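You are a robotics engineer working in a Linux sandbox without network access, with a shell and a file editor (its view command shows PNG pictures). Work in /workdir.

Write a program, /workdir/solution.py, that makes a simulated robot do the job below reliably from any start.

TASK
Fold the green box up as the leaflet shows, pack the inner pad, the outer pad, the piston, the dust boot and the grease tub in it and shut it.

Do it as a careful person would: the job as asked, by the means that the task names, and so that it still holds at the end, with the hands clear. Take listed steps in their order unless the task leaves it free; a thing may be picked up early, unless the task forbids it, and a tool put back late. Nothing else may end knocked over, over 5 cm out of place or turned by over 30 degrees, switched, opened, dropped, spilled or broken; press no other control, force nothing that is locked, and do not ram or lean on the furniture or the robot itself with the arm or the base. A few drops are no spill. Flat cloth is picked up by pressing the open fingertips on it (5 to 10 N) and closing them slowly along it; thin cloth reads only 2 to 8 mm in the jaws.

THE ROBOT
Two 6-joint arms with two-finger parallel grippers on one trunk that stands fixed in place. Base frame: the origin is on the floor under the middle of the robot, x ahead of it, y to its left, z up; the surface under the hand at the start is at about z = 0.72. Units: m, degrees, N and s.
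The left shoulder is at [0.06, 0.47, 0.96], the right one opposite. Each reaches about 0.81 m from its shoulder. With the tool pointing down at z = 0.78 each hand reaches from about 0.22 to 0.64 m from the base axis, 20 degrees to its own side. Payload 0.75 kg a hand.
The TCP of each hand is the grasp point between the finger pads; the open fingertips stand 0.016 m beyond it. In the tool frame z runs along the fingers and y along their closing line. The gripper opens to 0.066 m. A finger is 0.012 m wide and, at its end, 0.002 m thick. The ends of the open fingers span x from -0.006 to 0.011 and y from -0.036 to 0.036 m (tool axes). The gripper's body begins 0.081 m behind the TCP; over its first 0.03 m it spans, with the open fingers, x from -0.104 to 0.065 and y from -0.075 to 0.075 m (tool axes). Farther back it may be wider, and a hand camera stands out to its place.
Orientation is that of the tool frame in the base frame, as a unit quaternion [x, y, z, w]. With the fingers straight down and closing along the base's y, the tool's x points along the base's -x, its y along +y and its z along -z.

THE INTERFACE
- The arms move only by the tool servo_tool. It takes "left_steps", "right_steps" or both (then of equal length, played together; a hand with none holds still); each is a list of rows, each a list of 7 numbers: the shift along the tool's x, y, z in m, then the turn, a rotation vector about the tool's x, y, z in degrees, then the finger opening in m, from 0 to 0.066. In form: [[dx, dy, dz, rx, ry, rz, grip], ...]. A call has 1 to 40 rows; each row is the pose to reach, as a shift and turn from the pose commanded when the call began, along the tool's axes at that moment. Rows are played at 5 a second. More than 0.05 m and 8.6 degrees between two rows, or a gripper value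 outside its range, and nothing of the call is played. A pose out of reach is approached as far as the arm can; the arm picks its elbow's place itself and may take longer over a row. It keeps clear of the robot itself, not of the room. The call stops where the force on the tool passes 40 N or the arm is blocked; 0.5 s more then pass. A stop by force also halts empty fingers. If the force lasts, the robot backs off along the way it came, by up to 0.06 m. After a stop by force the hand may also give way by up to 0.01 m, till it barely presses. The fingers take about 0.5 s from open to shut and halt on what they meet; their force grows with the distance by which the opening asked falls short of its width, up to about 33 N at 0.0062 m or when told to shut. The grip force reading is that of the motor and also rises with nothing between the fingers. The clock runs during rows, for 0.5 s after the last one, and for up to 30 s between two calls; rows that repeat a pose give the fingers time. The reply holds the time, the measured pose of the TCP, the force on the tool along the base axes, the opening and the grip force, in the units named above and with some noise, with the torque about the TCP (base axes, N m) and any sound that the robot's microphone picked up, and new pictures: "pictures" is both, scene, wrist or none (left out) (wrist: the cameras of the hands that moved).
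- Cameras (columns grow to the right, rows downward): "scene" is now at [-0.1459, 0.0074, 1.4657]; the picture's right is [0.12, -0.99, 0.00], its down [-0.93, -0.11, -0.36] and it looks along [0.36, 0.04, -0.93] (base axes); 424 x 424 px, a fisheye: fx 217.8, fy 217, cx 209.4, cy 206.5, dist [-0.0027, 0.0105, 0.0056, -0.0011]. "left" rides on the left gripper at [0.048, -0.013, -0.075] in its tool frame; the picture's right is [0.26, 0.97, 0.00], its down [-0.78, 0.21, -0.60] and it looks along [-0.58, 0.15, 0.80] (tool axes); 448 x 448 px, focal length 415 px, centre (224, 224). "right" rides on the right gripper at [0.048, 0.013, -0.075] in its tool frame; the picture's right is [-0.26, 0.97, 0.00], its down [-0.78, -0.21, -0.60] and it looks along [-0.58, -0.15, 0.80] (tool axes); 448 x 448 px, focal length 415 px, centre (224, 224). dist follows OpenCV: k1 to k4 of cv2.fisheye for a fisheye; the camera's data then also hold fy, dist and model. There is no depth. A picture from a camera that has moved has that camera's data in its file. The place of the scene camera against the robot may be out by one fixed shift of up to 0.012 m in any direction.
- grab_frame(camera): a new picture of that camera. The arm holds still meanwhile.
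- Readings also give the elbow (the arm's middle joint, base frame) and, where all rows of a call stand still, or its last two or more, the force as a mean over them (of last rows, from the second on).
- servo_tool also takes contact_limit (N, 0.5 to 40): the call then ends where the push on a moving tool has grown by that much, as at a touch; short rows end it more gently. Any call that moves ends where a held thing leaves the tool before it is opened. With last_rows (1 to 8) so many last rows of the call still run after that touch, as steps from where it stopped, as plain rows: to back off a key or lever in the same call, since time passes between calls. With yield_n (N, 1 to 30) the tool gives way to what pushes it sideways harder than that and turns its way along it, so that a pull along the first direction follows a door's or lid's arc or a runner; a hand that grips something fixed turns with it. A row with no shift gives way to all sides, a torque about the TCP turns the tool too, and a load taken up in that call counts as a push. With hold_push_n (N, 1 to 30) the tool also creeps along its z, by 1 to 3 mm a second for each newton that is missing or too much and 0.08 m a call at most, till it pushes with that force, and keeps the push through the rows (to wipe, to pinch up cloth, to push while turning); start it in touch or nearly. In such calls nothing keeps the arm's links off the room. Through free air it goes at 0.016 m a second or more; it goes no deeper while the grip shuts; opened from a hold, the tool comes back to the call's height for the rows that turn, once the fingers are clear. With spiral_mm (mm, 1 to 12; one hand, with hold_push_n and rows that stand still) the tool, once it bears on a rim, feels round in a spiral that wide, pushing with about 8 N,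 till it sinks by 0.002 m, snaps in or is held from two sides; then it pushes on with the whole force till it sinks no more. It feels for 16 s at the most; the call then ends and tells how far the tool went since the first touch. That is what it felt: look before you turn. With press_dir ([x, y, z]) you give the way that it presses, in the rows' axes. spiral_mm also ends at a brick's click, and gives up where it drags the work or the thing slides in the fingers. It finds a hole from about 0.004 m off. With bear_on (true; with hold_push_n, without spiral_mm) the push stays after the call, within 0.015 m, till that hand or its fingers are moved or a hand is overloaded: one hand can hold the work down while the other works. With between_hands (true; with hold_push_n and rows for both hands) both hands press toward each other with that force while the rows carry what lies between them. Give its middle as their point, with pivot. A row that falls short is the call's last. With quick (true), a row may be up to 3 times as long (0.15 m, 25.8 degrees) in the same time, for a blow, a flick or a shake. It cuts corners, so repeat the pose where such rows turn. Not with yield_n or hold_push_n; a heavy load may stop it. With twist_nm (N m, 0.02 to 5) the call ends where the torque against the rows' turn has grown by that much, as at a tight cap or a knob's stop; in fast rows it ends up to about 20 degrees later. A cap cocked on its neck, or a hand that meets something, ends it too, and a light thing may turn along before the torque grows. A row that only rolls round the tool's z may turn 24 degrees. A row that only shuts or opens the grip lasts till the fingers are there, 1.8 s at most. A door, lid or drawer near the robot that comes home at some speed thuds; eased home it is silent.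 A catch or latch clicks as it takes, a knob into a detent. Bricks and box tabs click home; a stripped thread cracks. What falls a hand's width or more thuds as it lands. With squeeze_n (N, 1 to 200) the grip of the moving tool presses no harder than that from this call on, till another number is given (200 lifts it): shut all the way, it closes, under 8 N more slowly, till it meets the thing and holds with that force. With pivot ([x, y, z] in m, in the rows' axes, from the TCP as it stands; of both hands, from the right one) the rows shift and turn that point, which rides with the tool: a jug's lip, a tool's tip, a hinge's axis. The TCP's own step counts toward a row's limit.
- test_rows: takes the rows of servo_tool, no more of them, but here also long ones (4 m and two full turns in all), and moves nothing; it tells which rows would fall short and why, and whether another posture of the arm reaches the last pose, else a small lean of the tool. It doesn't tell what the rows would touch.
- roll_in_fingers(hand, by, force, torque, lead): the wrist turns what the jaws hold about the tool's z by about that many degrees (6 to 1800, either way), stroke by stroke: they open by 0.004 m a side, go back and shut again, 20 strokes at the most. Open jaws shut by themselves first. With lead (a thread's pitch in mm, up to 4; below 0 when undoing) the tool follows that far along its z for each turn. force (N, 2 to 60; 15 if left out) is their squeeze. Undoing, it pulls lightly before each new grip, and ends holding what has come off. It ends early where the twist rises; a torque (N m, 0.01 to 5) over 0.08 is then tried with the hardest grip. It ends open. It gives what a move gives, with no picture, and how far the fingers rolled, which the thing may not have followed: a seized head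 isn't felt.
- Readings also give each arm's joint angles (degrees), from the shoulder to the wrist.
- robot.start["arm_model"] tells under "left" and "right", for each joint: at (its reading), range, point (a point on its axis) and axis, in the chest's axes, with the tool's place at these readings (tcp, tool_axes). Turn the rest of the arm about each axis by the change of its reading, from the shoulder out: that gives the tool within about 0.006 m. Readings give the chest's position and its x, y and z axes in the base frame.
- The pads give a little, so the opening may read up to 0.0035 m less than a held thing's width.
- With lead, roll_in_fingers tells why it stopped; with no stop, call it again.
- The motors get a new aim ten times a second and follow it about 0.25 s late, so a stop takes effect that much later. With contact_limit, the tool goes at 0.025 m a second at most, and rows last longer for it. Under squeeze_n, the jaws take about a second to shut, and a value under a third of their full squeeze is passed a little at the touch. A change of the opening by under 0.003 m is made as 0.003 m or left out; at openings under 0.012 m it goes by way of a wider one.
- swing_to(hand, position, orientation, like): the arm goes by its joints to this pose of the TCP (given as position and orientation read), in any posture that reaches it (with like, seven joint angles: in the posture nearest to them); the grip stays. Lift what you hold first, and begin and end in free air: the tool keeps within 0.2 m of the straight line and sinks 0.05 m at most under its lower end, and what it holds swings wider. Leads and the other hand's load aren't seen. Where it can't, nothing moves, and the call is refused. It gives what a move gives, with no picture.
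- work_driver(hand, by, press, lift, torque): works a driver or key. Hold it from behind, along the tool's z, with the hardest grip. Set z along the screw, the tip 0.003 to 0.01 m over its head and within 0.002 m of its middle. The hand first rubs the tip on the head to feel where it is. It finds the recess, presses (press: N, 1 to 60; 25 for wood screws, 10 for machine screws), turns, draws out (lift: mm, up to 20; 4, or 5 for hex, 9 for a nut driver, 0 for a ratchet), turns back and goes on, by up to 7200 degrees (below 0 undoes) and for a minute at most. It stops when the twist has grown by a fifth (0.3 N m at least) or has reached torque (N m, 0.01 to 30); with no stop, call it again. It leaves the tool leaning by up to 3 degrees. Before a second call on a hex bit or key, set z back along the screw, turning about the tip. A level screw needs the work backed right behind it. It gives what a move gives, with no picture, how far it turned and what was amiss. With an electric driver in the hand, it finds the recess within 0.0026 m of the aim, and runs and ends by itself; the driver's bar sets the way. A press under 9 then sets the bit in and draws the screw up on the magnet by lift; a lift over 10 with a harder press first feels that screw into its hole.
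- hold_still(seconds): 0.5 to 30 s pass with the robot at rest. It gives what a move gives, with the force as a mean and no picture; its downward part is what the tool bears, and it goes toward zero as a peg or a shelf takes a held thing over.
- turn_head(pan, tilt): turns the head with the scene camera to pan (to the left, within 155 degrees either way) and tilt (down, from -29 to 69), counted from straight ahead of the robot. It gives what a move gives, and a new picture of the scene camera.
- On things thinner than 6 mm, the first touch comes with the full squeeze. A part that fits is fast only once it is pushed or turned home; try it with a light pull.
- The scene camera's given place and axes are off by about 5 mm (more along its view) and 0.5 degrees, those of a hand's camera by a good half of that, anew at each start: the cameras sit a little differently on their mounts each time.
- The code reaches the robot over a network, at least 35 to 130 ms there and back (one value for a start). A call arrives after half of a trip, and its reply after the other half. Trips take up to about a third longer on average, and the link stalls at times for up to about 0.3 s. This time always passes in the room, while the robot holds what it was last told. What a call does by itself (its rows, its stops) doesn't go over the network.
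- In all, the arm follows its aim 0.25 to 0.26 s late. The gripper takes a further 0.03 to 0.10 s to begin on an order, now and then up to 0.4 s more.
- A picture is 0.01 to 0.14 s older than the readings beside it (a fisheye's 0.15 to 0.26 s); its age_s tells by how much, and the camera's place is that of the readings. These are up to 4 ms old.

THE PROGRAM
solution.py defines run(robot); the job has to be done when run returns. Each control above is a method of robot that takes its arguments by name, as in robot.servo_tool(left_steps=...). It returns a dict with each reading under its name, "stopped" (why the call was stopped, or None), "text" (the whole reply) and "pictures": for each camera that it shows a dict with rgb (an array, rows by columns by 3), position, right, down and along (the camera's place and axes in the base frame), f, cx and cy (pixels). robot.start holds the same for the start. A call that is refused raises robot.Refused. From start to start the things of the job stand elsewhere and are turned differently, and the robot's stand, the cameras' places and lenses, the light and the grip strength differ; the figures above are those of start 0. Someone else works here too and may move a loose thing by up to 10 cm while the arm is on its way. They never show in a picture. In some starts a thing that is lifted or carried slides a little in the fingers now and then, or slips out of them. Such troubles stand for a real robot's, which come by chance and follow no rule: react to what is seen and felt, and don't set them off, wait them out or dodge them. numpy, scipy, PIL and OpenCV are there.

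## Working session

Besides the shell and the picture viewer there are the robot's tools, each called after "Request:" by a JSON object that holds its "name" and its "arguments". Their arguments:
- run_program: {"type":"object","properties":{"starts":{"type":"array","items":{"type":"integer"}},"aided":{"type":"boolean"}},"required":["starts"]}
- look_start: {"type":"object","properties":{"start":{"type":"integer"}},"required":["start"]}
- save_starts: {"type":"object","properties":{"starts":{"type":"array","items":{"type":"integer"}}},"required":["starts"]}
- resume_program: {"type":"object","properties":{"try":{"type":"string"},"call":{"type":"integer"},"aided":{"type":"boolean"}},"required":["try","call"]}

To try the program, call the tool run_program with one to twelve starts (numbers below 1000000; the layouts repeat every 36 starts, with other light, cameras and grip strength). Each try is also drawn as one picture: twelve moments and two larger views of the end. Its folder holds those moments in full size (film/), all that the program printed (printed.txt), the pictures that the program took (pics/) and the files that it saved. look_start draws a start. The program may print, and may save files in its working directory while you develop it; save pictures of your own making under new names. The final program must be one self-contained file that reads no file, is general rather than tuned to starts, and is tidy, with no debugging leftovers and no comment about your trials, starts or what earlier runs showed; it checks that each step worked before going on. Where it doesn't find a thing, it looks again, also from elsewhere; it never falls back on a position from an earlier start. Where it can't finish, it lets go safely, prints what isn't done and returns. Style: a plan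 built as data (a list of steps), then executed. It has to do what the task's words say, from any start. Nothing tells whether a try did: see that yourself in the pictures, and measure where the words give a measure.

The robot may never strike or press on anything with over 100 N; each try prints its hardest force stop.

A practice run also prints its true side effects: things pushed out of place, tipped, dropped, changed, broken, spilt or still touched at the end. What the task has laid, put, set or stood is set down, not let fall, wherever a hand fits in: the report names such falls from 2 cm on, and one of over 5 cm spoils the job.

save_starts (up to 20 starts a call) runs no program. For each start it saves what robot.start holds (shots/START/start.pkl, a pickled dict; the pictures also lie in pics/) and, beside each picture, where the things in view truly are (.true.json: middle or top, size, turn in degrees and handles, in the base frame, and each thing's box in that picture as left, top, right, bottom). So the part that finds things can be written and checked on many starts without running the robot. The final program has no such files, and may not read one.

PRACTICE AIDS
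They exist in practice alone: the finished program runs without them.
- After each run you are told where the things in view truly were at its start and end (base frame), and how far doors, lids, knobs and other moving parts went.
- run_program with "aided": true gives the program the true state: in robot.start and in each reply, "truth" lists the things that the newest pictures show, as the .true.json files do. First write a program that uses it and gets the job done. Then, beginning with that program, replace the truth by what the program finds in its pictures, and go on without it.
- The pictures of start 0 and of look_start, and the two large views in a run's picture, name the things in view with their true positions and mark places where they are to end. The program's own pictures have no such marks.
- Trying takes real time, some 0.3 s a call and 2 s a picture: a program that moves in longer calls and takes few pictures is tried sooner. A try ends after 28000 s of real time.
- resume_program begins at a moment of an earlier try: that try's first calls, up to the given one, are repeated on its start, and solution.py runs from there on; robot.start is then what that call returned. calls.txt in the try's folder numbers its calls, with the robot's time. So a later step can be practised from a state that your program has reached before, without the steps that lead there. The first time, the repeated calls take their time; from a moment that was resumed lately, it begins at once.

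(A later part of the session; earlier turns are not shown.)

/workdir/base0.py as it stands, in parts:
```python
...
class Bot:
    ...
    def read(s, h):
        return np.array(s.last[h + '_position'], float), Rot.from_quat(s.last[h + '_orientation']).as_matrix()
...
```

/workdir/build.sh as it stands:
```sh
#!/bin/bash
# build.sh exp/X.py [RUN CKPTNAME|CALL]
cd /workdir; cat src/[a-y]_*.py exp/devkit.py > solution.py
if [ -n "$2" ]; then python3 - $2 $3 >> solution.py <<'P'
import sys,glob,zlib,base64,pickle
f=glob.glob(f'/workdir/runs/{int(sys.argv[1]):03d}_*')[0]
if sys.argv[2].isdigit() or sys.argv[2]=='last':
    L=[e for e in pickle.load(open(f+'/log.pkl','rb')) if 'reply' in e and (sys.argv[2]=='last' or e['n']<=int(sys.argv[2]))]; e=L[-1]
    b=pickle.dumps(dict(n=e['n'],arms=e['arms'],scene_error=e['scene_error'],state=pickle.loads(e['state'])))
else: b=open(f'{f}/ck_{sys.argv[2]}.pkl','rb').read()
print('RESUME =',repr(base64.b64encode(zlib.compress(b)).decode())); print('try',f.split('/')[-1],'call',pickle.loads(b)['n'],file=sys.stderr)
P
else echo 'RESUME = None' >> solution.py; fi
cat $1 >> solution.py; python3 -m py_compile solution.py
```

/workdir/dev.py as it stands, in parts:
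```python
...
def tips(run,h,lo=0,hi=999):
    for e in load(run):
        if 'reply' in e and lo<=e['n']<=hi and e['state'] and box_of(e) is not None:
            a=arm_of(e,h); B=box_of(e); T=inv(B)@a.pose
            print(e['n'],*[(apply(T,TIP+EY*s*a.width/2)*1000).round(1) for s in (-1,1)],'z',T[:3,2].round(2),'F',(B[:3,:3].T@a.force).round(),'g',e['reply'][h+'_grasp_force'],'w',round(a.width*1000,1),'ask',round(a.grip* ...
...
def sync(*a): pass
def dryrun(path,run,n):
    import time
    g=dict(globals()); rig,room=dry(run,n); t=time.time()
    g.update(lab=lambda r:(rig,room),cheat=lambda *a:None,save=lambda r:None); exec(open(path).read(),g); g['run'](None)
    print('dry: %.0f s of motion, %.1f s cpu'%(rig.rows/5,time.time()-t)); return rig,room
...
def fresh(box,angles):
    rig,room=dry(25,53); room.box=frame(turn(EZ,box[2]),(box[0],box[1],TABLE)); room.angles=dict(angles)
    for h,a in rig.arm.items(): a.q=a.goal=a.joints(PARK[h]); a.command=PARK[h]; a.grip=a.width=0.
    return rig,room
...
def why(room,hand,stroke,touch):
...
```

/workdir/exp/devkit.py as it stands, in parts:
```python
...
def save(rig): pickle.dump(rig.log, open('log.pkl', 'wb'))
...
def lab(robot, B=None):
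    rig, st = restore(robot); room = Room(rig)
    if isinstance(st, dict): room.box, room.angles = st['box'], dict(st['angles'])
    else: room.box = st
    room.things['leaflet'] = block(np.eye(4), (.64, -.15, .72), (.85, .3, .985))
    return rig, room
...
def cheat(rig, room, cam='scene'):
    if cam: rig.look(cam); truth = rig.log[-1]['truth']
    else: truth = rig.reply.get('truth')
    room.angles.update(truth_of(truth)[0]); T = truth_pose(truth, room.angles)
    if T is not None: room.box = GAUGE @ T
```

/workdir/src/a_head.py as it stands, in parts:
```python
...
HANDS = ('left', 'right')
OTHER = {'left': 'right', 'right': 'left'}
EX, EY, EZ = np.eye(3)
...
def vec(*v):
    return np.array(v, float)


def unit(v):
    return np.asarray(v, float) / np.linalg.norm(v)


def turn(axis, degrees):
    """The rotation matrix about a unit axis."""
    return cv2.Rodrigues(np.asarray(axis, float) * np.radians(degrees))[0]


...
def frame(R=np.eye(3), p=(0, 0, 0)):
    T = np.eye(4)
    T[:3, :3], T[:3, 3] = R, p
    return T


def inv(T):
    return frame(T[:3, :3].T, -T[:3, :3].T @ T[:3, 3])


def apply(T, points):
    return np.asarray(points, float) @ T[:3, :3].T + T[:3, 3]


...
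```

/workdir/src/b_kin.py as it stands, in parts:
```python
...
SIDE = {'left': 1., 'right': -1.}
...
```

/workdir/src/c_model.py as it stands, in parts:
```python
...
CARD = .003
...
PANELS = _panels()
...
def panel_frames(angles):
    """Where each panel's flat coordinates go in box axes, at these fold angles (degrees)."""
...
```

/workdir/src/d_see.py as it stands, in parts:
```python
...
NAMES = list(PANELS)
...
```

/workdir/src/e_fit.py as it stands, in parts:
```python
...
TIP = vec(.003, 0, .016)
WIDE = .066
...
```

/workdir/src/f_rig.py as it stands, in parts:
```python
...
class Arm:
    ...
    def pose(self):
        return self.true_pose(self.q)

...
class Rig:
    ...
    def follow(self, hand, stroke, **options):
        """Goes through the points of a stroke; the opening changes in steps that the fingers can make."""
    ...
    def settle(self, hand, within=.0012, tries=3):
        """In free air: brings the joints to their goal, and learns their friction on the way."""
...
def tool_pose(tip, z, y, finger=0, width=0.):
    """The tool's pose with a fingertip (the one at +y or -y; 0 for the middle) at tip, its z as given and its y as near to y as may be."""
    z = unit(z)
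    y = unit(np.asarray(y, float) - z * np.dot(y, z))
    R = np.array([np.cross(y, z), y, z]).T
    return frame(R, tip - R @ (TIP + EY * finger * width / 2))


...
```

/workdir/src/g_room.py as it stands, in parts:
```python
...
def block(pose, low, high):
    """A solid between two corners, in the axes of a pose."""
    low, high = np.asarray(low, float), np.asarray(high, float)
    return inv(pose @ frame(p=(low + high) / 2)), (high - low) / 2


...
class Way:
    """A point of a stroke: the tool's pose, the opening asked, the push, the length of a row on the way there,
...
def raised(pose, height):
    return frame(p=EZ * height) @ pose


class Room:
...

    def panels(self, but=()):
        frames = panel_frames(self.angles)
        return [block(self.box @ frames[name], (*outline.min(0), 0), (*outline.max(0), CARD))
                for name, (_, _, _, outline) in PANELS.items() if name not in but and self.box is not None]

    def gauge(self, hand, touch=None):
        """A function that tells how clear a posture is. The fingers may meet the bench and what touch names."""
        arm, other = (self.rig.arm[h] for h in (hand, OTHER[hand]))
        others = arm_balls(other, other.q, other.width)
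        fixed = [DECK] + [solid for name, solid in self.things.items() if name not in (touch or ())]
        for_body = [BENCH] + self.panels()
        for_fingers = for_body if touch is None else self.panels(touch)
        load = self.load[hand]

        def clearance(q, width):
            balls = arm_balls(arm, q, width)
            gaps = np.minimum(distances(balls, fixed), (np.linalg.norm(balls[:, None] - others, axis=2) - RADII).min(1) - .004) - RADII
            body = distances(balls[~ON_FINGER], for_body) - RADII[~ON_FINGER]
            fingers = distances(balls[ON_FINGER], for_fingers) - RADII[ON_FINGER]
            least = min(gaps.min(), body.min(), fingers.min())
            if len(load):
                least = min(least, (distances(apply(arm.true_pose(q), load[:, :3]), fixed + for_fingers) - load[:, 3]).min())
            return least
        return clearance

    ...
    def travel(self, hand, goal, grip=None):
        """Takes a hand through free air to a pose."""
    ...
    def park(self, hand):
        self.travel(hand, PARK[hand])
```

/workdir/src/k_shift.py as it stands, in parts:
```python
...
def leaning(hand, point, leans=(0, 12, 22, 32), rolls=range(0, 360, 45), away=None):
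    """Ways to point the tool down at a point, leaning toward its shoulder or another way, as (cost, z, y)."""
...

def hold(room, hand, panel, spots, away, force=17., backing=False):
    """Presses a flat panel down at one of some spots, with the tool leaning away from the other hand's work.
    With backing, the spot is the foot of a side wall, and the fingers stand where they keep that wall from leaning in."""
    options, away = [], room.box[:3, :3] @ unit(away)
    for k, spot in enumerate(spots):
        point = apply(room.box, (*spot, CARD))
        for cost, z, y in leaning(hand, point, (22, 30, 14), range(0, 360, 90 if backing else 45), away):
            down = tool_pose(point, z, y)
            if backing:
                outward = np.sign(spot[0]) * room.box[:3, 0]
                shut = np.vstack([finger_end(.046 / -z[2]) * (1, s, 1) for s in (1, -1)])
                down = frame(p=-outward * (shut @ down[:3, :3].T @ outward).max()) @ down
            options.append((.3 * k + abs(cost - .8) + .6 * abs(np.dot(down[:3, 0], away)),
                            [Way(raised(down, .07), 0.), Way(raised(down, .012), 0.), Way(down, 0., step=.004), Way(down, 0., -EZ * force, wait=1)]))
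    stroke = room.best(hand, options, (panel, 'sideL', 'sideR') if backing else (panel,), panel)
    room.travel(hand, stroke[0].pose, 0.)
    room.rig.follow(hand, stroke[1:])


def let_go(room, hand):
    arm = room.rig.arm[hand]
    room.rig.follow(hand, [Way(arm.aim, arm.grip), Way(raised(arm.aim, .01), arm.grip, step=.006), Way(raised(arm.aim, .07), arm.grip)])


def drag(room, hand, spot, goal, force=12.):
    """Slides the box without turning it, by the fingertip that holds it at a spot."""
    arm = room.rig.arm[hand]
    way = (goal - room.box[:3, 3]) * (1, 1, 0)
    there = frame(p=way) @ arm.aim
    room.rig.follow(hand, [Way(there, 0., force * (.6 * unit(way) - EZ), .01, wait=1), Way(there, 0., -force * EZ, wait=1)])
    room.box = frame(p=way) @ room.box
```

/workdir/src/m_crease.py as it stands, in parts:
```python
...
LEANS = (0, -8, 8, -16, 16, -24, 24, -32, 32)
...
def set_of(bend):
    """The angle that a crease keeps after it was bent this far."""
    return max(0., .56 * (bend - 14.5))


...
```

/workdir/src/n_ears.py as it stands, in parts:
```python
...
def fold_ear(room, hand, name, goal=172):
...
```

```bash
cd /workdir && cat > /tmp/a3.py <<'E'
from dev import *
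S={'sideL':74,'sideR':72}
for box,holder,spot,away,name in (((.42,.06,0),'right',(-.104,-.055),-EY,'bearL'),((.37,.05,0),'right',(.104,-.055),-EY,'bearR'),((.37,.02,0),'left',(.104,.055),EY,'fearR')):
    rig,room=fresh(box,S); hold(room,holder,'floor',[spot],away,backing=True); hand=OTHER[holder]
    print(apply(inv(room.box)@rig.arm[holder].pose,TIP), rig.arm[holder].pose[:3,:3].round(2).T)
    b=room.best
    def best(hand,options,touch,what):
        s=b(hand,options,touch,what); print(why(room,hand,s,touch)); return s
    room.best=best; fold_ear(room,hand,name)
E
python3 /tmp/a3.py
```

```text
floor right [ 0.    0.24 -0.97] cost 2.36 slack 22 gap 7 q [  57.   41.   78.   11.   49. -128.]
[-0.082 -0.055  0.003] [[ 1.   -0.   -0.  ]
 [-0.   -0.97 -0.24]
 [-0.    0.24 -0.97]]
bearL left [-0.   -0.28 -0.96] cost 1.51 slack 13 gap 21 q [ 46.  16. 123.  24.  30. -63.]
slack 13@1 [ 46.  24. 124.  32.  22. -71.] 
floor right [ 0.    0.37 -0.93] cost 2.33 slack 13 gap 7 q [44. 50. 62. 19. 52. 36.]
[ 0.081 -0.055  0.003] [[-1.    0.   -0.  ]
 [-0.    0.93  0.37]
 [ 0.    0.37 -0.93]]
bearR left [-0.13 -0.27 -0.95] cost 0.85 slack 15 gap 27 q [ 28.  47.  66.  21.  67. -72.]
slack 15@18 [ 35.  55.  58.  22.  64. -65.] 
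floor left [ 0.   -0.24 -0.97] cost 1.67 slack 18 gap 9 q [40. 44. 72. 15. 55. 32.]
[0.082 0.055 0.003] [[-1.   -0.   -0.  ]
 [-0.    0.97 -0.24]
 [ 0.   -0.24 -0.97]]
fearR right [-0.    0.41 -0.91] cost 1.83 slack 14 gap 18 q [ 34.  47.  69.  25.  52. 112.]
slack 14@18 [ 41.  56.  59.  23.  50. 120.] 
```

```bash
cd /workdir && python3 - <<'E'
s=open('src/g_room.py').read()
s=s.replace('''    def panels(self, but=()):
        frames = panel_frames(self.angles)
        return [block(self.box @ frames[name], (*outline.min(0), 0), (*outline.max(0), CARD))
                for name, (_, _, _, outline) in PANELS.items() if name not in but and self.box is not None]
''','''    def panels(self, but=(), above=0.):
        frames = panel_frames(self.angles)
        return [block(self.box @ frames[name], (*outline.min(0), 0), (*outline.max(0), CARD))
                for name, (_, _, _, outline) in PANELS.items()
                if name not in but and self.box is not None and (outline @ frames[name][2, :2]).max() + frames[name][2, 3] > above - CARD]
''')
s=s.replace("else self.panels(touch)","else self.panels(touch, .008)")
open('src/g_room.py','w').write(s)
s=open('src/k_shift.py').read()
s=s[:s.index("def drag(")]+'''def drag(room, hand, goal, spots=((0, 0),), force=14.):
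    """Slides the box without turning it, by a fingertip on its floor."""
    way, options = (goal - room.box[:3, 3]) * (1, 1, 0), []
    for k, spot in enumerate(spots):
        point = apply(room.box, (*spot, CARD))
        for cost, z, y in leaning(hand, point):
            down, there = (tool_pose(p, z, y) for p in (point, point + way))
            options.append((.3 * k + cost, [Way(raised(down, .08), 0.), Way(raised(down, .012), 0.), Way(down, 0., step=.004), Way(down, 0., -EZ * force, wait=1),
                                            Way(there, 0., force * (.6 * unit(way) - EZ), .01, wait=1), Way(there, 0., -force * EZ, wait=1)]))
    stroke = room.best(hand, options, NAMES, 'floor')
    room.travel(hand, stroke[0].pose, 0.)
    room.rig.follow(hand, stroke[1:])
    room.box = frame(p=way) @ room.box
    let_go(room, hand)
'''
open('src/k_shift.py','w').write(s)
E
cat > src/o_front.py <<'E'
# ---------------------------------------------------------------- raising the front wall and rolling the inner wall over
# The tool leans out over the front, so that its fingers are a ramp under the inner wall's edge.

INNER_HINGE, INNER_EDGE = -.1315, -.1763
FRONT_WALL = ('front', 'top', 'inner', 'floor', 'fearL', 'fearR')


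def front_frames(front, bend):
    """The front wall's three panels, with the two upper creases bent alike."""
    return panel_frames({'front': front, 'top': bend, 'inner': bend})


def front_jaws(room, tip, tilt, lean, side, finger, width):
    """The tool's pose with its inner (1) or outer (-1) fingertip at a point of the box."""
    R = turn(EX, tilt)
    lowest = .0047 * abs(np.sin(np.radians(lean)))
    return room.box @ tool_pose(tip + R @ EZ * lowest, R @ turn(EY, lean) @ -EZ, side * R @ EY, side * finger, width)


def under_edge(along, front, bend, overlap, slope):
    """Where a fingertip is that carries the inner wall's edge on a face rising at this slope, or pushes the wall once that is steeper."""
    T = front_frames(front, bend)['inner']
    steep = np.radians(max(slope, front + 2 * bend))
    return apply(T, (along, INNER_EDGE, 0)) + overlap * vec(0, np.cos(steep), -np.sin(steep))


def scoop_stroke(room, along, lean, side, tilt=38, goal=72):
    """The outer fingertip catches the edge on the table, gets under it and swings the front wall up."""
    def at(tip):
        return front_jaws(room, tip, tilt, lean, side, -1, .04)

    def push(*force):
        return room.box[:3, :3] @ force

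    slope, start, bend = 84 - tilt, room.angles.get('front', 0.), room.angles.get('inner', 0.)
    foot = vec(along, under_edge(along, start, bend, 0, slope)[1] - .007, .0012)
    stroke = [Way(at(foot + EZ * .07), .04), Way(at(foot + EZ * .01), .04), Way(at(foot), .04, push(0, 0, -4), .004, wait=1),
              Way(at(foot + EY * .007), .04, push(0, 6, -3), .003, wait=2)]
    for front in (2, 4, 7, 11, 16, 24, 32, 40, 48, 56, 64, goal):
        tip = under_edge(along, front, .4 * front, np.interp(front, (2, 11), (.002, .013)), slope)
        stroke.append(Way(at(tip), .04, push(0, np.interp(front, (4, 16), (6, 2)), 1), .003 if front < 12 else .012))
    stroke[-1].wait = 1
    rest, kept = set_of(goal), set_of(.4 * goal)
    stroke += [Way(at(under_edge(along, goal + s * (rest - goal), .4 * goal + s * (kept - .4 * goal), .013, slope)), .04) for s in (.3, .6, 1)]
    away = under_edge(along, rest, kept, .013, slope) - EY * .028
    return stroke + [Way(at(away), .04), Way(at(away + turn(EX, tilt) @ EZ * .05), .04)]


def roll_stroke(room, along, lean, side):
    """The inner fingertip takes the inner wall over and down, while the outer finger backs the front wall."""
    def at(front, bend, gap=0., shift=(0, 0, 0)):
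        angle = front + 2 * bend
        tilt = np.interp(angle, (170, 235, 270), (35, 0, -4))
        R = turn(EX, tilt)
        tip = under_edge(along, front, bend, .014, 113 - tilt) - R @ EY * np.interp(angle, (150, 200), (.002, 0)) + shift
        wall = front_frames(front, bend)['front']
        normal = wall[:3, 2]
        touch = np.dot(tip - wall[:3, 3], normal) / np.dot(R @ EY, normal) if front > 55 else WIDE
        width = np.clip(touch + gap, 0, WIDE - .006)
        return front_jaws(room, tip, tilt, lean, side, 1, width), width

    start, kept = room.angles['front'], room.angles['inner']
    stroke = [Way(*at(start, kept, shift=(0, -.05, .04))), Way(*at(start, kept, shift=(0, -.015, 0)))]
    for front, bend, gap in [(start, kept, .02), (48, 18, .02), (58, 24, .02), (68, 31, .02), (76, 38, .01), (82, 44, .003), (87, 50, 0)]:
        stroke.append(Way(*at(front, bend, gap), step=.01))
    stroke += [Way(*at(90, bend), step=.005) for bend in range(55, 91, 5)]
    pose = stroke[-1].pose
    stroke.append(Way(pose, 0., room.box[:3, :3] @ (0, 4, -3), width=.01, wait=5))
    return stroke + [Way(pose, .026, wait=2), Way(raised(pose, .08), .026)]


def front_options(stroke_of, room):
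    return [(abs(lean) / 20 + abs(along) * 10, stroke_of(room, along, lean, side)) for along in (0, -.022) for lean in LEANS[:7] for side in (1, -1)]


def raise_front(room, hand):
    stroke = room.best(hand, front_options(scoop_stroke, room), FRONT_WALL, 'front wall')
    room.travel(hand, stroke[0].pose, stroke[0].grip)
    room.rig.follow(hand, stroke[:2])
    room.rig.settle(hand)
    for a, b in ((2, 4), (4, 6), (6, 9), (9, 12), (12, 16), (16, 99)): room.rig.follow(hand, stroke[a:b]); sync(room.rig, room, 'scoop', hand)  # DEV
    room.angles.update(front=set_of(72), top=set_of(29), inner=set_of(29))


def roll_over(room, hand):
    stroke = room.best(hand, front_options(roll_stroke, room), FRONT_WALL, 'inner wall')
    room.travel(hand, stroke[0].pose, stroke[0].grip)
    for a, b in ((1, 5), (5, 7), (7, 9), (9, 11), (11, 14), (14, 17), (17, 18), (18, 99)): room.rig.follow(hand, stroke[a:b], squeeze_n=200); sync(room.rig, room, 'roll', hand)  # DEV
    room.angles.update(front=90, top=90, inner=90, sideL=90, sideR=90, fearL=90, fearR=90)
E
cat > exp/c5.py <<'E'
def ear(rig, room, holder, name, pos):
    for h in HANDS: room.park(h)
    if pos is not None:
        drag(room, holder, vec(*pos, 0)); cheat(rig, room, holder); sync(rig, room, 'dragged')
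    s, t = (-1 if name[-1] == 'L' else 1), (1 if holder == 'left' else -1)
    hold(room, holder, 'floor', [(s * .104, t * .055)], t * EY, backing=True)
    fold_ear(room, OTHER[holder], name); cheat(rig, room, OTHER[holder]); sync(rig, room, 'SET'); room.park(OTHER[holder]); let_go(room, holder)
def run(robot):
    rig, room = lab(robot)
    try:
        room.park('left'); let_go(room, 'right')
        ear(rig, room, 'right', 'bearR', (.37, .05))
        ear(rig, room, 'left', 'fearR', None)
        ear(rig, room, 'right', 'bearL', (.42, .06))
        ear(rig, room, 'left', 'fearL', None)
        hold(room, 'left', 'floor', [(0, .05)], EY)
        raise_front(room, 'right'); cheat(rig, room, 'right'); sync(rig, room, 'SET')
        roll_over(room, 'right'); cheat(rig, room, 'right'); sync(rig, room, 'SET')
    except Trouble as e: print('TROUBLE', e)
    finally:
        save(rig)
E
python3 -c "
from dev import *
dryrun('exp/c5.py',26,80)"
```

```text
floor right [ 0.25  0.47 -0.85] cost 2.88 slack 6 gap 28 q [61. 52. 60.  0. 35.  1.]
floor right [-0.01  0.5  -0.87] cost 1.53 slack 14 gap 9 q [42. 48. 68. 31. 46. 24.]
bearR left [-0.13 -0.14 -0.98] cost 0.79 slack 13 gap 21 q [ 30.  48.  63.  14.  71. 116.]
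TROUBLE the left hand cannot get at the floor
dry: 48 s of motion, 0.4 s cpu
```

```bash
cd /workdir && cat > exp/c5.py <<'E'
def move(rig, room, hand, pos):
    for h in HANDS: room.park(h)
    t = SIDE[hand]; drag(room, hand, vec(*pos, 0), ((0, 0), (0, .02 * t), (0, .04 * t))); cheat(rig, room, hand); sync(rig, room, 'dragged')
def ear(rig, room, holder, name):
    s, t = (-1 if name[-1] == 'L' else 1), SIDE[holder]
    if name[0] == 'b': hold(room, holder, 'floor', [(s * .104, t * .055)], t * EY, backing=True)
    else: hold(room, holder, 'floor', [(0, .045), (0, .03)], t * EY)
    fold_ear(room, OTHER[holder], name); cheat(rig, room, OTHER[holder]); sync(rig, room, 'SET'); room.park(OTHER[holder]); let_go(room, holder); room.park(holder)
def run(robot):
    rig, room = lab(robot)
    try:
        room.park('left'); let_go(room, 'right')
        move(rig, room, 'right', (.37, .05))
        ear(rig, room, 'right', 'bearR')
        ear(rig, room, 'left', 'fearR')
        move(rig, room, 'left', (.42, .06))
        ear(rig, room, 'right', 'bearL')
        ear(rig, room, 'left', 'fearL')
        hold(room, 'left', 'floor', [(0, .05), (0, .035)], EY)
        raise_front(room, 'right'); cheat(rig, room, 'right'); sync(rig, room, 'SET')
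        roll_over(room, 'right'); cheat(rig, room, 'right'); sync(rig, room, 'SET')
    except Trouble as e: print('TROUBLE', e)
    finally:
        save(rig)
E
python3 -c "
from dev import *
dryrun('exp/c5.py',26,80)"
```

```text
floor right [ 0.19  0.32 -0.93] cost 1.82 slack 12 gap 43 q [60. 50. 60.  0. 47.  1.]
floor right [-0.01  0.5  -0.87] cost 1.53 slack 14 gap 9 q [42. 48. 68. 31. 46. 24.]
bearR left [-0.13 -0.14 -0.98] cost 0.79 slack 13 gap 21 q [ 30.  48.  63.  14.  71. 116.]
floor left [ 0.01 -0.37 -0.93] cost 0.08 slack 19 gap 32 q [ 43.  29. 102.  29.  36.  23.]
fearR right [ 0.1   0.53 -0.84] cost 2.65 slack 14 gap 28 q [ 36.  47.  72.  35.  40. -75.]
floor left [ 0.  0. -1.] cost 0.00 slack 14 gap 31 q [53. 43. 70.  2. 66. -2.]
TROUBLE the right hand cannot get at the floor
dry: 85 s of motion, 0.9 s cpu
```

```bash
cd /workdir && sed -i "s/cheat(rig, room, hand); sync(rig, room, 'dragged')/cheat(rig, room, hand); sync(rig, room, 'dragged'); room.park(hand)/" exp/c5.py && python3 -c "
from dev import *
dryrun('exp/c5.py',26,80)" | tail -9
```

```text
floor left [ 0.  0. -1.] cost 0.00 slack 14 gap 31 q [53. 43. 70.  2. 66. -2.]
floor right [-0.01  0.37 -0.93] cost 1.56 slack 23 gap 9 q [  54.   38.   86.   21.   39. -140.]
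bearL left [ 0.01 -0.28 -0.96] cost 1.78 slack 12 gap 18 q [ 48.  16. 124.  23.  29. -59.]
floor left [ 0.01 -0.37 -0.93] cost 0.08 slack 24 gap 17 q [37. 34. 93. 28. 41. 20.]
fearL right [ 0.14  0.   -0.99] cost 0.01 slack 20 gap 12 q [ 65.  33.  91.  -9.  51. -20.]
floor left [ 0.01 -0.37 -0.93] cost 0.08 slack 24 gap 18 q [37. 34. 94. 29. 41. 19.]
front wall right [-0.02  0.62 -0.79] cost 0.01 slack 25 gap 39 q [ 32.  33. 100.  56.  39. -10.]
inner wall right [ 0.12  0.57 -0.81] cost 5.39 slack 12 gap 1 q [ 29.  25. 118.  68.  27. -27.]
dry: 191 s of motion, 1.9 s cpu
```

```bash
cd /workdir && cat > /tmp/a3.py <<'E'
from dev import *
S={'sideL':74,'sideR':72,'fearL':88,'fearR':88,'bearL':88,'bearR':88,'front':32,'top':8,'inner':8}
for spot in ((0,.05),(.03,.05),(.03,.06)):
  rig,room=fresh((.42,.06,0),S); hold(room,'left','floor',[spot],EY)
  for lean in (-8,0,8):
    for side in (1,-1): print(spot,lean,side,why(room,'right',roll_stroke(room,0,lean,side),FRONT_WALL))
for w in roll_stroke(room,0,0,1): T=inv(room.box)@w.pose; print([(apply(T,TIP+EY*s*w.width/2)*1000).round() for s in (1,-1)],round(w.width*1000),T[:3,2].round(2))
E
python3 /tmp/a3.py
```

```text
floor left [ 0.   -0.37 -0.93] cost 0.08 slack 25 gap 18 q [37. 34. 93. 29. 42. 17.]
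(0, 0.05) -8 1 slack 9@16 [55. 61. 48. -9. 68. 59.] other -2@14
(0, 0.05) -8 -1 slack -5@4 [ 42.  35.  99.  54.  24. 180.] other -3@14
(0, 0.05) 0 1 slack 3@16 [53. 67. 36. -2. 79. 54.] other -3@14
(0, 0.05) 0 -1 slack -2@4 [  39.   38.   93.   49.   35. -177.] other -2@14
(0, 0.05) 8 1 slack -90@13 None other 4@12
(0, 0.05) 8 -1 slack -90@14 None other -2@13
floor left [ 0.   -0.24 -0.97] cost 2.21 slack 21 gap 8 q [  38.   39.   81.   16.   51. -151.]
(0.03, 0.05) -8 1 slack 9@16 [55. 61. 48. -9. 68. 59.] other -10@15
(0.03, 0.05) -8 -1 slack -5@4 [ 42.  35.  99.  54.  24. 180.] other -5@15
(0.03, 0.05) 0 1 slack 3@16 [53. 67. 36. -2. 79. 54.] other -18@15
(0.03, 0.05) 0 -1 slack -2@4 [  39.   38.   93.   49.   35. -177.] other -15@15
(0.03, 0.05) 8 1 slack -90@13 None other -9@12
(0.03, 0.05) 8 -1 slack -90@14 None other -16@13
floor left [ 0.   -0.24 -0.97] cost 2.09 slack 20 gap 8 q [  37.   38.   83.   16.   51. -152.]
(0.03, 0.06) -8 1 slack 9@16 [55. 61. 48. -9. 68. 59.] other -2@15
(0.03, 0.06) -8 -1 slack -5@4 [ 42.  35.  99.  54.  24. 180.] other 1@15
(0.03, 0.06) 0 1 slack 3@16 [53. 67. 36. -2. 79. 54.] other -8@14
(0.03, 0.06) 0 -1 slack -2@4 [  39.   38.   93.   49.   35. -177.] other -6@14
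(0.03, 0.06) 8 1 slack -90@13 None other -1@12
(0.03, 0.06) 8 -1 slack -90@14 None other -7@13
[array([   0., -202.,   89.]), array([   0., -252.,   54.])] 60 [ 0.    0.57 -0.82]
[array([   0., -167.,   49.]), array([   0., -217.,   14.])] 60 [ 0.    0.57 -0.82]
[array([   0., -152.,   49.]), array([   0., -202.,   14.])] 60 [ 0.    0.57 -0.82]
[array([   0., -118.,   73.]), array([   0., -167.,   38.])] 60 [ 0.    0.57 -0.82]
[array([  0., -98.,  78.]), array([   0., -134.,   53.])] 44 [ 0.    0.57 -0.82]
[array([  0., -76.,  76.]), array([   0., -118.,   47.])] 50 [ 0.    0.57 -0.82]
[array([  0., -60.,  69.]), array([  0., -98.,  43.])] 46 [ 0.    0.57 -0.82]
[array([  0., -50.,  61.]), array([  0., -86.,  36.])] 43 [ 0.    0.57 -0.82]
[array([  0., -44.,  52.]), array([  0., -80.,  34.])] 40 [ 0.    0.44 -0.9 ]
[array([  0., -41.,  44.]), array([  0., -78.,  32.])] 39 [ 0.    0.32 -0.95]
[array([  0., -43.,  39.]), array([  0., -78.,  31.])] 36 [ 0.    0.23 -0.97]
[array([  0., -46.,  34.]), array([  0., -78.,  29.])] 33 [ 0.    0.14 -0.99]
[array([  0., -49.,  29.]), array([  0., -78.,  28.])] 29 [ 0.    0.05 -1.  ]
[array([  0., -53.,  26.]), array([  0., -78.,  26.])] 25 [ 0.   -0.01 -1.  ]
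[array([  0., -58.,  22.]), array([  0., -78.,  23.])] 20 [ 0.   -0.03 -1.  ]
[array([  0., -63.,  20.]), array([  0., -78.,  21.])] 15 [ 0.   -0.05 -1.  ]
[array([  0., -68.,  19.]), array([  0., -78.,  20.])] 10 [ 0.   -0.07 -1.  ]
[array([  0., -68.,  19.]), array([  0., -78.,  20.])] 10 [ 0.   -0.07 -1.  ]
[array([  0., -60.,  18.]), array([  0., -86.,  20.])] 26 [ 0.   -0.07 -1.  ]
[array([  0., -60.,  98.]), array([  0., -86., 100.])] 26 [ 0.   -0.07 -1.  ]
```

```bash
cd /workdir && python3 - <<'E'
s=open('src/k_shift.py').read()
s=s.replace("def hold(room, hand, panel, spots, away, force=17., backing=False):","def hold(room, hand, panel, spots, away, force=17., backing=False, lean=24):")
s=s.replace("leaning(hand, point, (22, 30, 14), range","leaning(hand, point, (lean, lean + 7, lean - 7), range").replace("abs(cost - .8)","abs(cost - lean / 30)")
open('src/k_shift.py','w').write(s)
s=open('exp/c5.py').read()
s=s.replace("        hold(room, 'left', 'floor', [(0, .05), (0, .035)], EY)\n","        move(rig, room, 'left', (.40, .05)); hold(room, 'left', 'floor', [(0, .062), (0, .05)], EY, lean=34)\n")
open('exp/c5.py','w').write(s)
E
python3 -c "
from dev import *
dryrun('exp/c5.py',26,80)" | tail -19; ./build.sh exp/c5.py 26 80
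```

```text
floor right [ 0.19  0.32 -0.93] cost 1.82 slack 12 gap 43 q [60. 50. 60.  0. 47.  1.]
floor right [-0.01  0.41 -0.91] cost 1.47 slack 12 gap 9 q [44. 50. 62. 22. 52. 33.]
bearR left [-0.13 -0.28 -0.95] cost 0.85 slack 15 gap 28 q [ 28.  47.  68.  22.  66. -71.]
floor left [ 0.01 -0.41 -0.91] cost 0.01 slack 18 gap 32 q [ 42.  29. 103.  34.  34.  18.]
fearR right [ 0.1   0.53 -0.84] cost 2.65 slack 14 gap 28 q [ 36.  47.  72.  35.  40. -75.]
floor left [ 0.  0. -1.] cost 0.00 slack 14 gap 31 q [53. 43. 70.  2. 66. -2.]
floor right [-0.01  0.41 -0.91] cost 1.45 slack 21 gap 9 q [  54.   37.   88.   24.   37. -143.]
bearL left [ 0.   -0.14 -0.99] cost 1.73 slack 20 gap 10 q [ 51.  18. 118.  10.  37. -45.]
floor left [ 0.01 -0.41 -0.91] cost 0.01 slack 23 gap 16 q [37. 34. 94. 32. 40. 16.]
fearL right [ 0.14  0.   -0.99] cost 0.01 slack 20 gap 12 q [ 65.  33.  91.  -9.  51. -20.]
floor left [ 0.  0. -1.] cost 0.00 slack 14 gap 30 q [48. 48. 60.  2. 71. -2.]
floor left [ 0.02 -0.56 -0.83] cost 0.00 slack 20 gap 25 q [ 34.  30. 106.  56.  34.  -8.]
front wall right [-0.02  0.62 -0.79] cost 0.01 slack 24 gap 39 q [ 32.  30. 106.  59.  37. -14.]
inner wall right [-0.02  0.57 -0.82] cost 0.41 slack 13 gap 21 q [ 27.  25. 117.  59.  36. -21.]
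dry: 206 s of motion, 2.0 s cputry 026_start34 call 80
```

Request:
{"name": "resume_program", "arguments": {"try": "026_start34", "call": 80, "aided": true}}

```text
start 34: the program ran to its end; ended at 356 s after 89 calls; force stops 1, the hardest at 40 N; side effects: pad box is still touched; picture: runs/027_start34/film.png
truly, at the start (base frame, m): green box middle [0.419, 0.02, 0.721], turned -4.0 degrees; inner pad middle [0.285, -0.14, 0.728], turned -55.0 degrees; green box inside top [0.419, 0.022, 0.723], turned -4.0 degrees; outer pad middle [0.587, -0.21, 0.728], turned -152.0 degrees; piston middle [0.32, -0.273, 0.733], turned 165.0 degrees; dust boot middle [0.4, -0.21, 0.728], turned -4.0 degrees; grease tub middle [0.615, -0.116, 0.732], turned -122.0 degrees; green box back wall middle [0.426, 0.12, 0.721], turned to -0.0 degrees (shut 90.0, open 0.0); green box left side middle [0.293, 0.028, 0.721], turned to 0.0 degrees (shut 90.0, open 0.0); green box front wall middle [0.412, -0.081, 0.721], turned to -0.0 degrees (shut 90.0, open 0.0); green box right side middle [0.544, 0.011, 0.721], turned to 0.0 degrees (shut 90.0, open 0.0); green box left back ear middle [0.3, 0.128, 0.721], turned to 0.0 degrees (shut 90.0, open 0.0); green box right back ear middle [0.551, 0.111, 0.721], turned to 0.0 degrees (shut 90.0, open 0.0); green box wall top middle [0.41, -0.108, 0.721], turned to -0.0 degrees (shut 90.0, open 0.0); green box lid middle [0.432, 0.216, 0.721], turned to 0.0 degrees (shut 90.0, open 0.0); green box left front ear middle [0.286, -0.074, 0.721], turned to -0.0 degrees (shut 90.0, open 0.0)
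truly, at the end (base frame, m): green box middle [0.406, 0.046, 0.721], turned 2.0 degrees; inner pad middle [0.281, -0.149, 0.728], turned -46.0 degrees; green box inside top [0.406, 0.048, 0.723], turned 2.0 degrees; outer pad middle [0.587, -0.21, 0.728], turned -152.0 degrees; piston middle [0.32, -0.273, 0.733], turned 165.0 degrees; dust boot middle [0.401, -0.21, 0.728], turned -5.0 degrees; grease tub middle [0.615, -0.116, 0.732], turned -122.0 degrees; green box back wall middle [0.402, 0.147, 0.722], turned to 0.1 degrees (shut 90.0, open 0.0); green box front wall middle [0.41, -0.055, 0.721], turned to -0.0 degrees (shut 90.0, open 0.0); green box lid middle [0.399, 0.242, 0.722], turned to -0.2 degrees (shut 90.0, open 0.0); green box wall top middle [0.411, -0.082, 0.722], turned to 9.9 degrees (shut 90.0, open 0.0); green box right side middle [0.519, 0.05, 0.743], turned to 62.0 degrees (shut 90.0, open 0.0); green box left side middle [0.295, 0.042, 0.744], turned to 67.1 degrees (shut 90.0, open 0.0); green box right front ear middle [0.496, -0.024, 0.756], turned to 88.4 degrees (shut 90.0, open 0.0); green box inner wall middle [0.412, -0.108, 0.728], turned to 2.3 degrees (shut 90.0, open 0.0); green box left lid wing middle [0.283, 0.241, 0.722], turned to 0.3 degrees (shut 90.0, open 0.0)
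truly, parts that move: green box back wall turns from 90 (shut) to 0 (open) degrees: -0 at the start, -1 to 0.3 on the way, 0.1 at the end; green box left side turns from 90 (shut) to 0 (open) degrees: 0 at the start, 0 to 90.1 on the way, 67.1 at the end; green box front wall turns from 90 (shut) to 0 (open) degrees: -0 at the start, -0 to 3.8 on the way, -0 at the end; green box right side turns from 90 (shut) to 0 (open) degrees: 0 at the start, 0 to 135.3 on the way, 62 at the end; green box left back ear turns from 90 (shut) to 0 (open) degrees: 0 at the start, -9.3 to 172 on the way, 90.7 at the end; green box right back ear turns from 90 (shut) to 0 (open) degrees: 0 at the start, 0 to 90.8 on the way, 90.2 at the end; green box wall top turns from 90 (shut) to 0 (open) degrees: -0 at the start, -0.1 to 9.9 on the way, 9.9 at the end; green box lid turns from 90 (shut) to 0 (open) degrees: 0 at the start, -0.3 to 0 on the way, -0.2 at the end
 37. -14.]
153 scoop      tip -1 -160 12.8 miss -1.5 0.4 -0.7 F -11 -12 11 w 40.3 g 1 | bearL 91 bearR 90 fearL 90 fearR 88 | 404 46 721 y2 t0
154 scoop      tip 0 -160 15.6 miss 0.1 -2.7 -3.2 F -2 -9 -9 w 40.6 g 3 | bearL 91 bearR 90 fearL 90 fearR 88 | 404 46 721 y2 t0
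155 scoop      tip 2 -155 35.7 miss 1.8 -11.0 -4.9 F -3 -13 -7 w 41.3 g 5 | inner 8 top 9 front 4 bearL 91 bearR 90 fearR 88 fearL 90 | 405 47 721 y2 t0
156 scoop      tip -2 -111 80.9 miss -2.4 1.2 0.7 F -0 -1 -9 w 39.4 g 0 | bearL 91 bearR 90 top 10 inner 2 fearL 90 fearR 88 | 405 47 721 y2 t0
157 scoop      tip -3 -53 95.3 miss -3.5 2.2 3.5 F -11 -12 4 w 39.4 g 0 | bearL 91 bearR 90 fearL 90 fearR 88 top 10 sideR 62 | 405 47 721 y2 t0
158 scoop      tip -2 -188 105.5 miss -1.6 0.3 -0.5 F 11 7 -8 w 39.4 g 0 | bearL 91 bearR 90 inner 2 sideR 62 sideL 67 top 10 | 405 47 721 y2 t0
159 SET        | bearL 91 bearR 90 inner 2 sideR 62 sideL 67 top 10 | 405 47 721 y2 t0
inner wall right [-0.02  0.57 -0.82] cost 4.06 slack 13 gap 3 q [ 23.  34. 117.  70.  33. -38.]
stopped: stopped in row 3 (right hand): the force on the tool passed its limit at 40 N (the readings are from after the stop); the commanded pose is now the measured one []
161 roll       tip -11 -230 20.0 miss 0.0 0.0 0.0 F 5 4 3 w 58.2 g 0 | bearL 91 bearR 90 inner 2 top 10 sideR 62 sideL 67 | 406 46 721 y2 t0
162 roll       tip -20 -81 63.6 miss 1.7 -1.6 7.6 F -9 -9 5 w 47.0 g 0 | fearL 90 top 10 bearL 91 bearR 90 inner 2 fearR 88 | 406 46 721 y2 t0
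163 roll       tip -21 -63 51.5 miss 1.3 -1.7 8.4 F -11 -11 4 w 40.0 g 0 | fearL 90 top 10 bearL 91 bearR 90 inner 2 fearR 88 sideL 67 | 406 46 721 y2 t0
164 roll       tip -20 -63 42.7 miss 2.5 -2.1 7.9 F -11 -14 3 w 37.1 g 0 | fearL 90 top 10 bearL 91 bearR 90 inner 2 fearR 88 sideL 67 | 406 46 721 y2 t0
165 roll       tip -19 -67 33.8 miss 2.8 -1.7 8.2 F -11 -17 4 w 25.0 g 0 | fearL 90 top 10 bearL 91 bearR 90 inner 2 fearR 88 sideL 67 | 406 46 721 y2 t0
166 roll       tip -19 -73 28.0 miss 3.4 -0.1 8.8 F -11 -15 3 w 9.0 g 0 | fearL 90 top 10 bearL 91 bearR 90 inner 2 fearR 88 sideL 67 | 406 46 721 y2 t0
167 roll       tip -24 -71 26.1 miss -1.5 2.5 6.9 F -7 -10 5 w 0.0 g 16 | fearL 90 top 10 bearL 91 bearR 90 inner 2 fearR 88 sideL 67 | 406 46 721 y2 t0
168 roll       tip -21 -76 103.4 miss 0.8 -2.6 4.2 F -0 1 -8 w 25.9 g 0 | bearL 91 bearR 90 fearL 90 top 10 sideR 62 sideL 67 | 406 46 721 y2 t0
169 SET        | bearL 91 bearR 90 fearL 90 top 10 sideR 62 sideL 67 | 406 46 721 y2 t0
```

```bash
cd /workdir && grep -v "cost" runs/027*/printed.txt | head -30 | cut -c1-170; python3 -c "
from dev import *
tips(27,'right',151,156)"
```

```text
88 dragged    | sideL 73 fearL -9 sideR 68 fearR -1 bearL -9 | 373 54 721 y1 t0
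93 bearR      tip 108 85 36.7 miss 1.4 3.0 -0.5 F -16 11 2 w 42.9 g 0 | fearR -1 sideR 82 fearL -9 sideL 73 | 373 54 721 y1 t0
94 bearR      tip 112 42 31.1 miss 0.5 4.4 0.3 F -11 11 6 w 9.6 g 11 | fearR -1 sideR 68 fearL -9 sideL 73 | 374 54 721 y1 t0
96 SET        | fearR -1 sideR 64 fearL -9 sideL 73 | 374 54 721 y1 t0
103 fearR      tip 117 -87 38.7 miss 1.0 -4.9 -4.5 F -13 -12 2 w 53.1 g 0 | fearR 75 bearR 91 sideR 80 sideL 73 bearL -9 | 374 54 721 y1 t0
104 fearR      tip 118 -38 34.4 miss 0.3 -2.2 2.0 F -15 -15 7 w 13.8 g 11 | fearR 172 sideR 63 bearR 91 sideL 73 bearL -9 | 374 54 721 y1 t0
106 SET        | fearR 89 bearR 91 sideL 73 bearL -9 sideR 62 | 374 54 721 y1 t0
115 dragged    | fearR 89 bearR 90 sideR 62 sideL 73 bearL -9 fearL -9 | 422 60 721 y3 t0
121 bearL      tip -106 95 35.6 miss -0.9 3.7 -2.2 F -7 12 3 w 41.6 g 0 | bearL 63 fearL -9 sideL 86 fearR 89 | 422 61 721 y3 t0
122 bearL      tip -107 45 30.5 miss 3.5 5.5 -1.4 F -6 15 6 w 8.6 g 13 | bearL 172 fearL -9 sideL 79 fearR 89 | 422 61 721 y3 t0
124 SET        | fearL -9 sideL 68 bearL 91 fearR 89 | 422 61 721 y3 t0
132 fearL      tip -108 -97 35.0 miss -0.7 -4.0 -1.4 F -8 -16 3 w 39.4 g 0 | fearL 46 bearL 91 sideL 90 sideR 62 | 422 61 721 y3 t0
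133 fearL      tip -110 -43 31.3 miss 1.3 -3.0 0.5 F -4 -14 4 w 8.6 g 12 | fearL 172 sideL 72 bearL 91 sideR 62 fearR 89 | 422 61 721 y3 t0
135 SET        | fearL 91 bearL 91 sideL 67 sideR 62 fearR 89 | 422 61 721 y3 t0
144 dragged    | fearL 90 bearL 91 sideL 67 fearR 88 bearR 90 sideR 62 | 403 47 721 y2 t0
153 scoop      tip -1 -160 12.8 miss -1.5 0.4 -0.7 F -11 -12 11 w 40.3 g 1 | bearL 91 bearR 90 fearL 90 fearR 88 | 404 46 721 y2 t0
154 scoop      tip 0 -160 15.6 miss 0.1 -2.7 -3.2 F -2 -9 -9 w 40.6 g 3 | bearL 91 bearR 90 fearL 90 fearR 88 | 404 46 721 y2 t0
155 scoop      tip 2 -155 35.7 miss 1.8 -11.0 -4.9 F -3 -13 -7 w 41.3 g 5 | inner 8 top 9 front 4 bearL 91 bearR 90 fearR 88 fearL 90 | 405 47 721 y2 t0
156 scoop      tip -2 -111 80.9 miss -2.4 1.2 0.7 F -0 -1 -9 w 39.4 g 0 | bearL 91 bearR 90 top 10 inner 2 fearL 90 fearR 88 | 405 47 721 y2 t0
157 scoop      tip -3 -53 95.3 miss -3.5 2.2 3.5 F -11 -12 4 w 39.4 g 0 | bearL 91 bearR 90 fearL 90 fearR 88 top 10 sideR 62 | 405 47 721 y2 t0
158 scoop      tip -2 -188 105.5 miss -1.6 0.3 -0.5 F 11 7 -8 w 39.4 g 0 | bearL 91 bearR 90 inner 2 sideR 62 sideL 67 top 10 | 405 47 721 y2 t0
159 SET        | bearL 91 bearR 90 inner 2 sideR 62 sideL 67 top 10 | 405 47 721 y2 t0
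stopped: stopped in row 3 (right hand): the force on the tool passed its limit at 40 N (the readings are from after the stop); the commanded pose is now the measured one 
161 roll       tip -11 -230 20.0 miss 0.0 0.0 0.0 F 5 4 3 w 58.2 g 0 | bearL 91 bearR 90 inner 2 top 10 sideR 62 sideL 67 | 406 46 721 y2 t0
162 roll       tip -20 -81 63.6 miss 1.7 -1.6 7.6 F -9 -9 5 w 47.0 g 0 | fearL 90 top 10 bearL 91 bearR 90 inner 2 fearR 88 | 406 46 721 y2 t0
163 roll       tip -21 -63 51.5 miss 1.3 -1.7 8.4 F -11 -11 4 w 40.0 g 0 | fearL 90 top 10 bearL 91 bearR 90 inner 2 fearR 88 sideL 67 | 406 46 721 y2 t0
164 roll       tip -20 -63 42.7 miss 2.5 -2.1 7.9 F -11 -14 3 w 37.1 g 0 | fearL 90 top 10 bearL 91 bearR 90 inner 2 fearR 88 sideL 67 | 406 46 721 y2 t0
165 roll       tip -19 -67 33.8 miss 2.8 -1.7 8.2 F -11 -17 4 w 25.0 g 0 | fearL 90 top 10 bearL 91 bearR 90 inner 2 fearR 88 sideL 67 | 406 46 721 y2 t0
166 roll       tip -19 -73 28.0 miss 3.4 -0.1 8.8 F -11 -15 3 w 9.0 g 0 | fearL 90 top 10 bearL 91 bearR 90 inner 2 fearR 88 sideL 67 | 406 46 721 y2 t0
167 roll       tip -24 -71 26.1 miss -1.5 2.5 6.9 F -7 -10 5 w 0.0 g 16 | fearL 90 top 10 bearL 91 bearR 90 inner 2 fearR 88 sideL 67 | 406 46 721 y2 t0
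151 [  -1.5 -183.5    9.3] [  -1.4 -152.4   33.6] z [-0.    0.62 -0.79] F [ 8.  4. -9.] g 0.0 w 39.4 ask 40.0
152 [  -1.5 -183.1   10. ] [  -1.4 -152.    34.2] z [-0.01  0.61 -0.79] F [-0. -1. -8.] g 0.1 w 39.4 ask 40.0
153 [  -1.5 -176.1    0.5] [  -1.5 -144.2   25.2] z [-0.    0.61 -0.79] F [-11. -12.  11.] g 1.4 w 40.3 ask 40.0
154 [  -0.1 -175.9    3.2] [   0.2 -143.8   28. ] z [ 0.    0.61 -0.79] F [-2. -9. -9.] g 2.9 w 40.6 ask 40.0
155 [   1.5 -171.8   23.2] [   2.1 -138.9   48.1] z [-0.   0.6 -0.8] F [ -3. -13.  -7.] g 4.6 w 41.3 ask 40.0
156 [  -2.4 -127.    68.7] [ -2.4 -96.   93.1] z [-0.    0.62 -0.79] F [-0. -1. -9.] g 0.2 w 39.4 ask 40.0
```

```bash
cd /workdir && python3 - <<'E'
s=open('src/o_front.py').read()
old=s[s.index("def scoop_stroke"):s.index("def roll_stroke")]
new='''def scoop_stroke(room, along, lean, side, tilt=30, goal=72):
    """The outer fingertip bears on the edge and takes it up far enough to keep a bend; then it gets under it and swings the front wall up."""
    def at(tip):
        return front_jaws(room, tip, tilt, lean, side, -1, .04)

    def push(*force):
        return room.box[:3, :3] @ force

    slope, first = 84 - tilt, 29
    foot = vec(along, INNER_EDGE - .007, .002 * np.sin(np.radians(tilt)))
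    stroke = [Way(at(foot + EZ * .07), .04), Way(at(foot + EZ * .01), .04), Way(at(foot), .04, push(0, 0, -4), .004, wait=1),
              Way(at(foot + EY * .007), .04, push(0, 6, -3), .003, wait=2)]
    for bend in np.linspace(2, first, 8):
        slant = np.radians(2 * bend - min(20, bend))
        size = np.interp(bend, (0, first), (6, 10))
        stroke.append(Way(at(apply(front_frames(0, bend)['inner'], (along, INNER_EDGE, .001))), .04, push(0, size * np.cos(slant), -size * np.sin(slant)), .005))
    stroke[-1].wait = 1
    kept = set_of(first)
    edge = under_edge(along, 0, kept, 0, slope)
    stroke += [Way(at(under_edge(along, 0, first, 0, slope) - EY * .012), .04), Way(at(edge + (0, -.016, .01)), .04), Way(at(foot - EY * .004 + EZ * .002), .04, step=.01),
               Way(at(foot + EY * .015 + EZ * .002), .04, step=.005)]
    for front in (6, 11, 16, 24, 32, 40, 48, 56, 64, goal):
        stroke.append(Way(at(under_edge(along, front, max(kept + .3 * front, .4 * front), .013, slope)), .04, push(0, 2, 1), .012))
    stroke[-1].wait = 1
    rest, kept = set_of(goal), set_of(.4 * goal)
    stroke += [Way(at(under_edge(along, goal + s * (rest - goal), .4 * goal + s * (kept - .4 * goal), .013, slope)), .04) for s in (.3, .6, 1)]
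    away = under_edge(along, rest, kept, .013, slope) - EY * .028
    return stroke + [Way(at(away), .04), Way(at(away + turn(EX, tilt) @ EZ * .05), .04)]


'''
s=s.replace(old,new).replace("((2, 4), (4, 6), (6, 9), (9, 12), (12, 16), (16, 99))","((2, 4), (4, 7), (7, 10), (10, 12), (12, 15), (15, 18), (18, 22), (22, 26), (26, 99))")
open('src/o_front.py','w').write(s)
s=open('exp/c5.py').read()
a=s.index("        room.park('left'); let_go"); b=s.index("        move(rig, room, 'left', (.40")
s=s[:a]+"        room.park('right'); let_go(room, 'left')\n"+s[b:].replace("(.40, .05)","(.40, .068)").replace("        roll_over(","        if room.angles['front'] > 15: roll_over(")
open('exp/c6.py','w').write(s)
E
python3 -c "
from dev import *
dryrun('exp/c6.py',27,134)" | tail -19; ./build.sh exp/c6.py 27 134
```

```text
floor left [ 0.  0. -1.] cost 0.00 slack 14 gap 29 q [48. 48. 61.  2. 71. -2.]
floor left [ 0.03 -0.56 -0.83] cost 0.01 slack 20 gap 26 q [ 32.  29. 109.  58.  33. -11.]
front wall right [-0.02  0.5  -0.87] cost 0.00 slack 23 gap 52 q [37. 32. 98. 41. 38.  6.]
inner wall right [ 0.11  0.57 -0.81] cost 1.21 slack 10 gap 20 q [ 30.  26. 115.  65.  28. -25.]
dry: 66 s of motion, 0.4 s cputry 027_start34 call 134
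```

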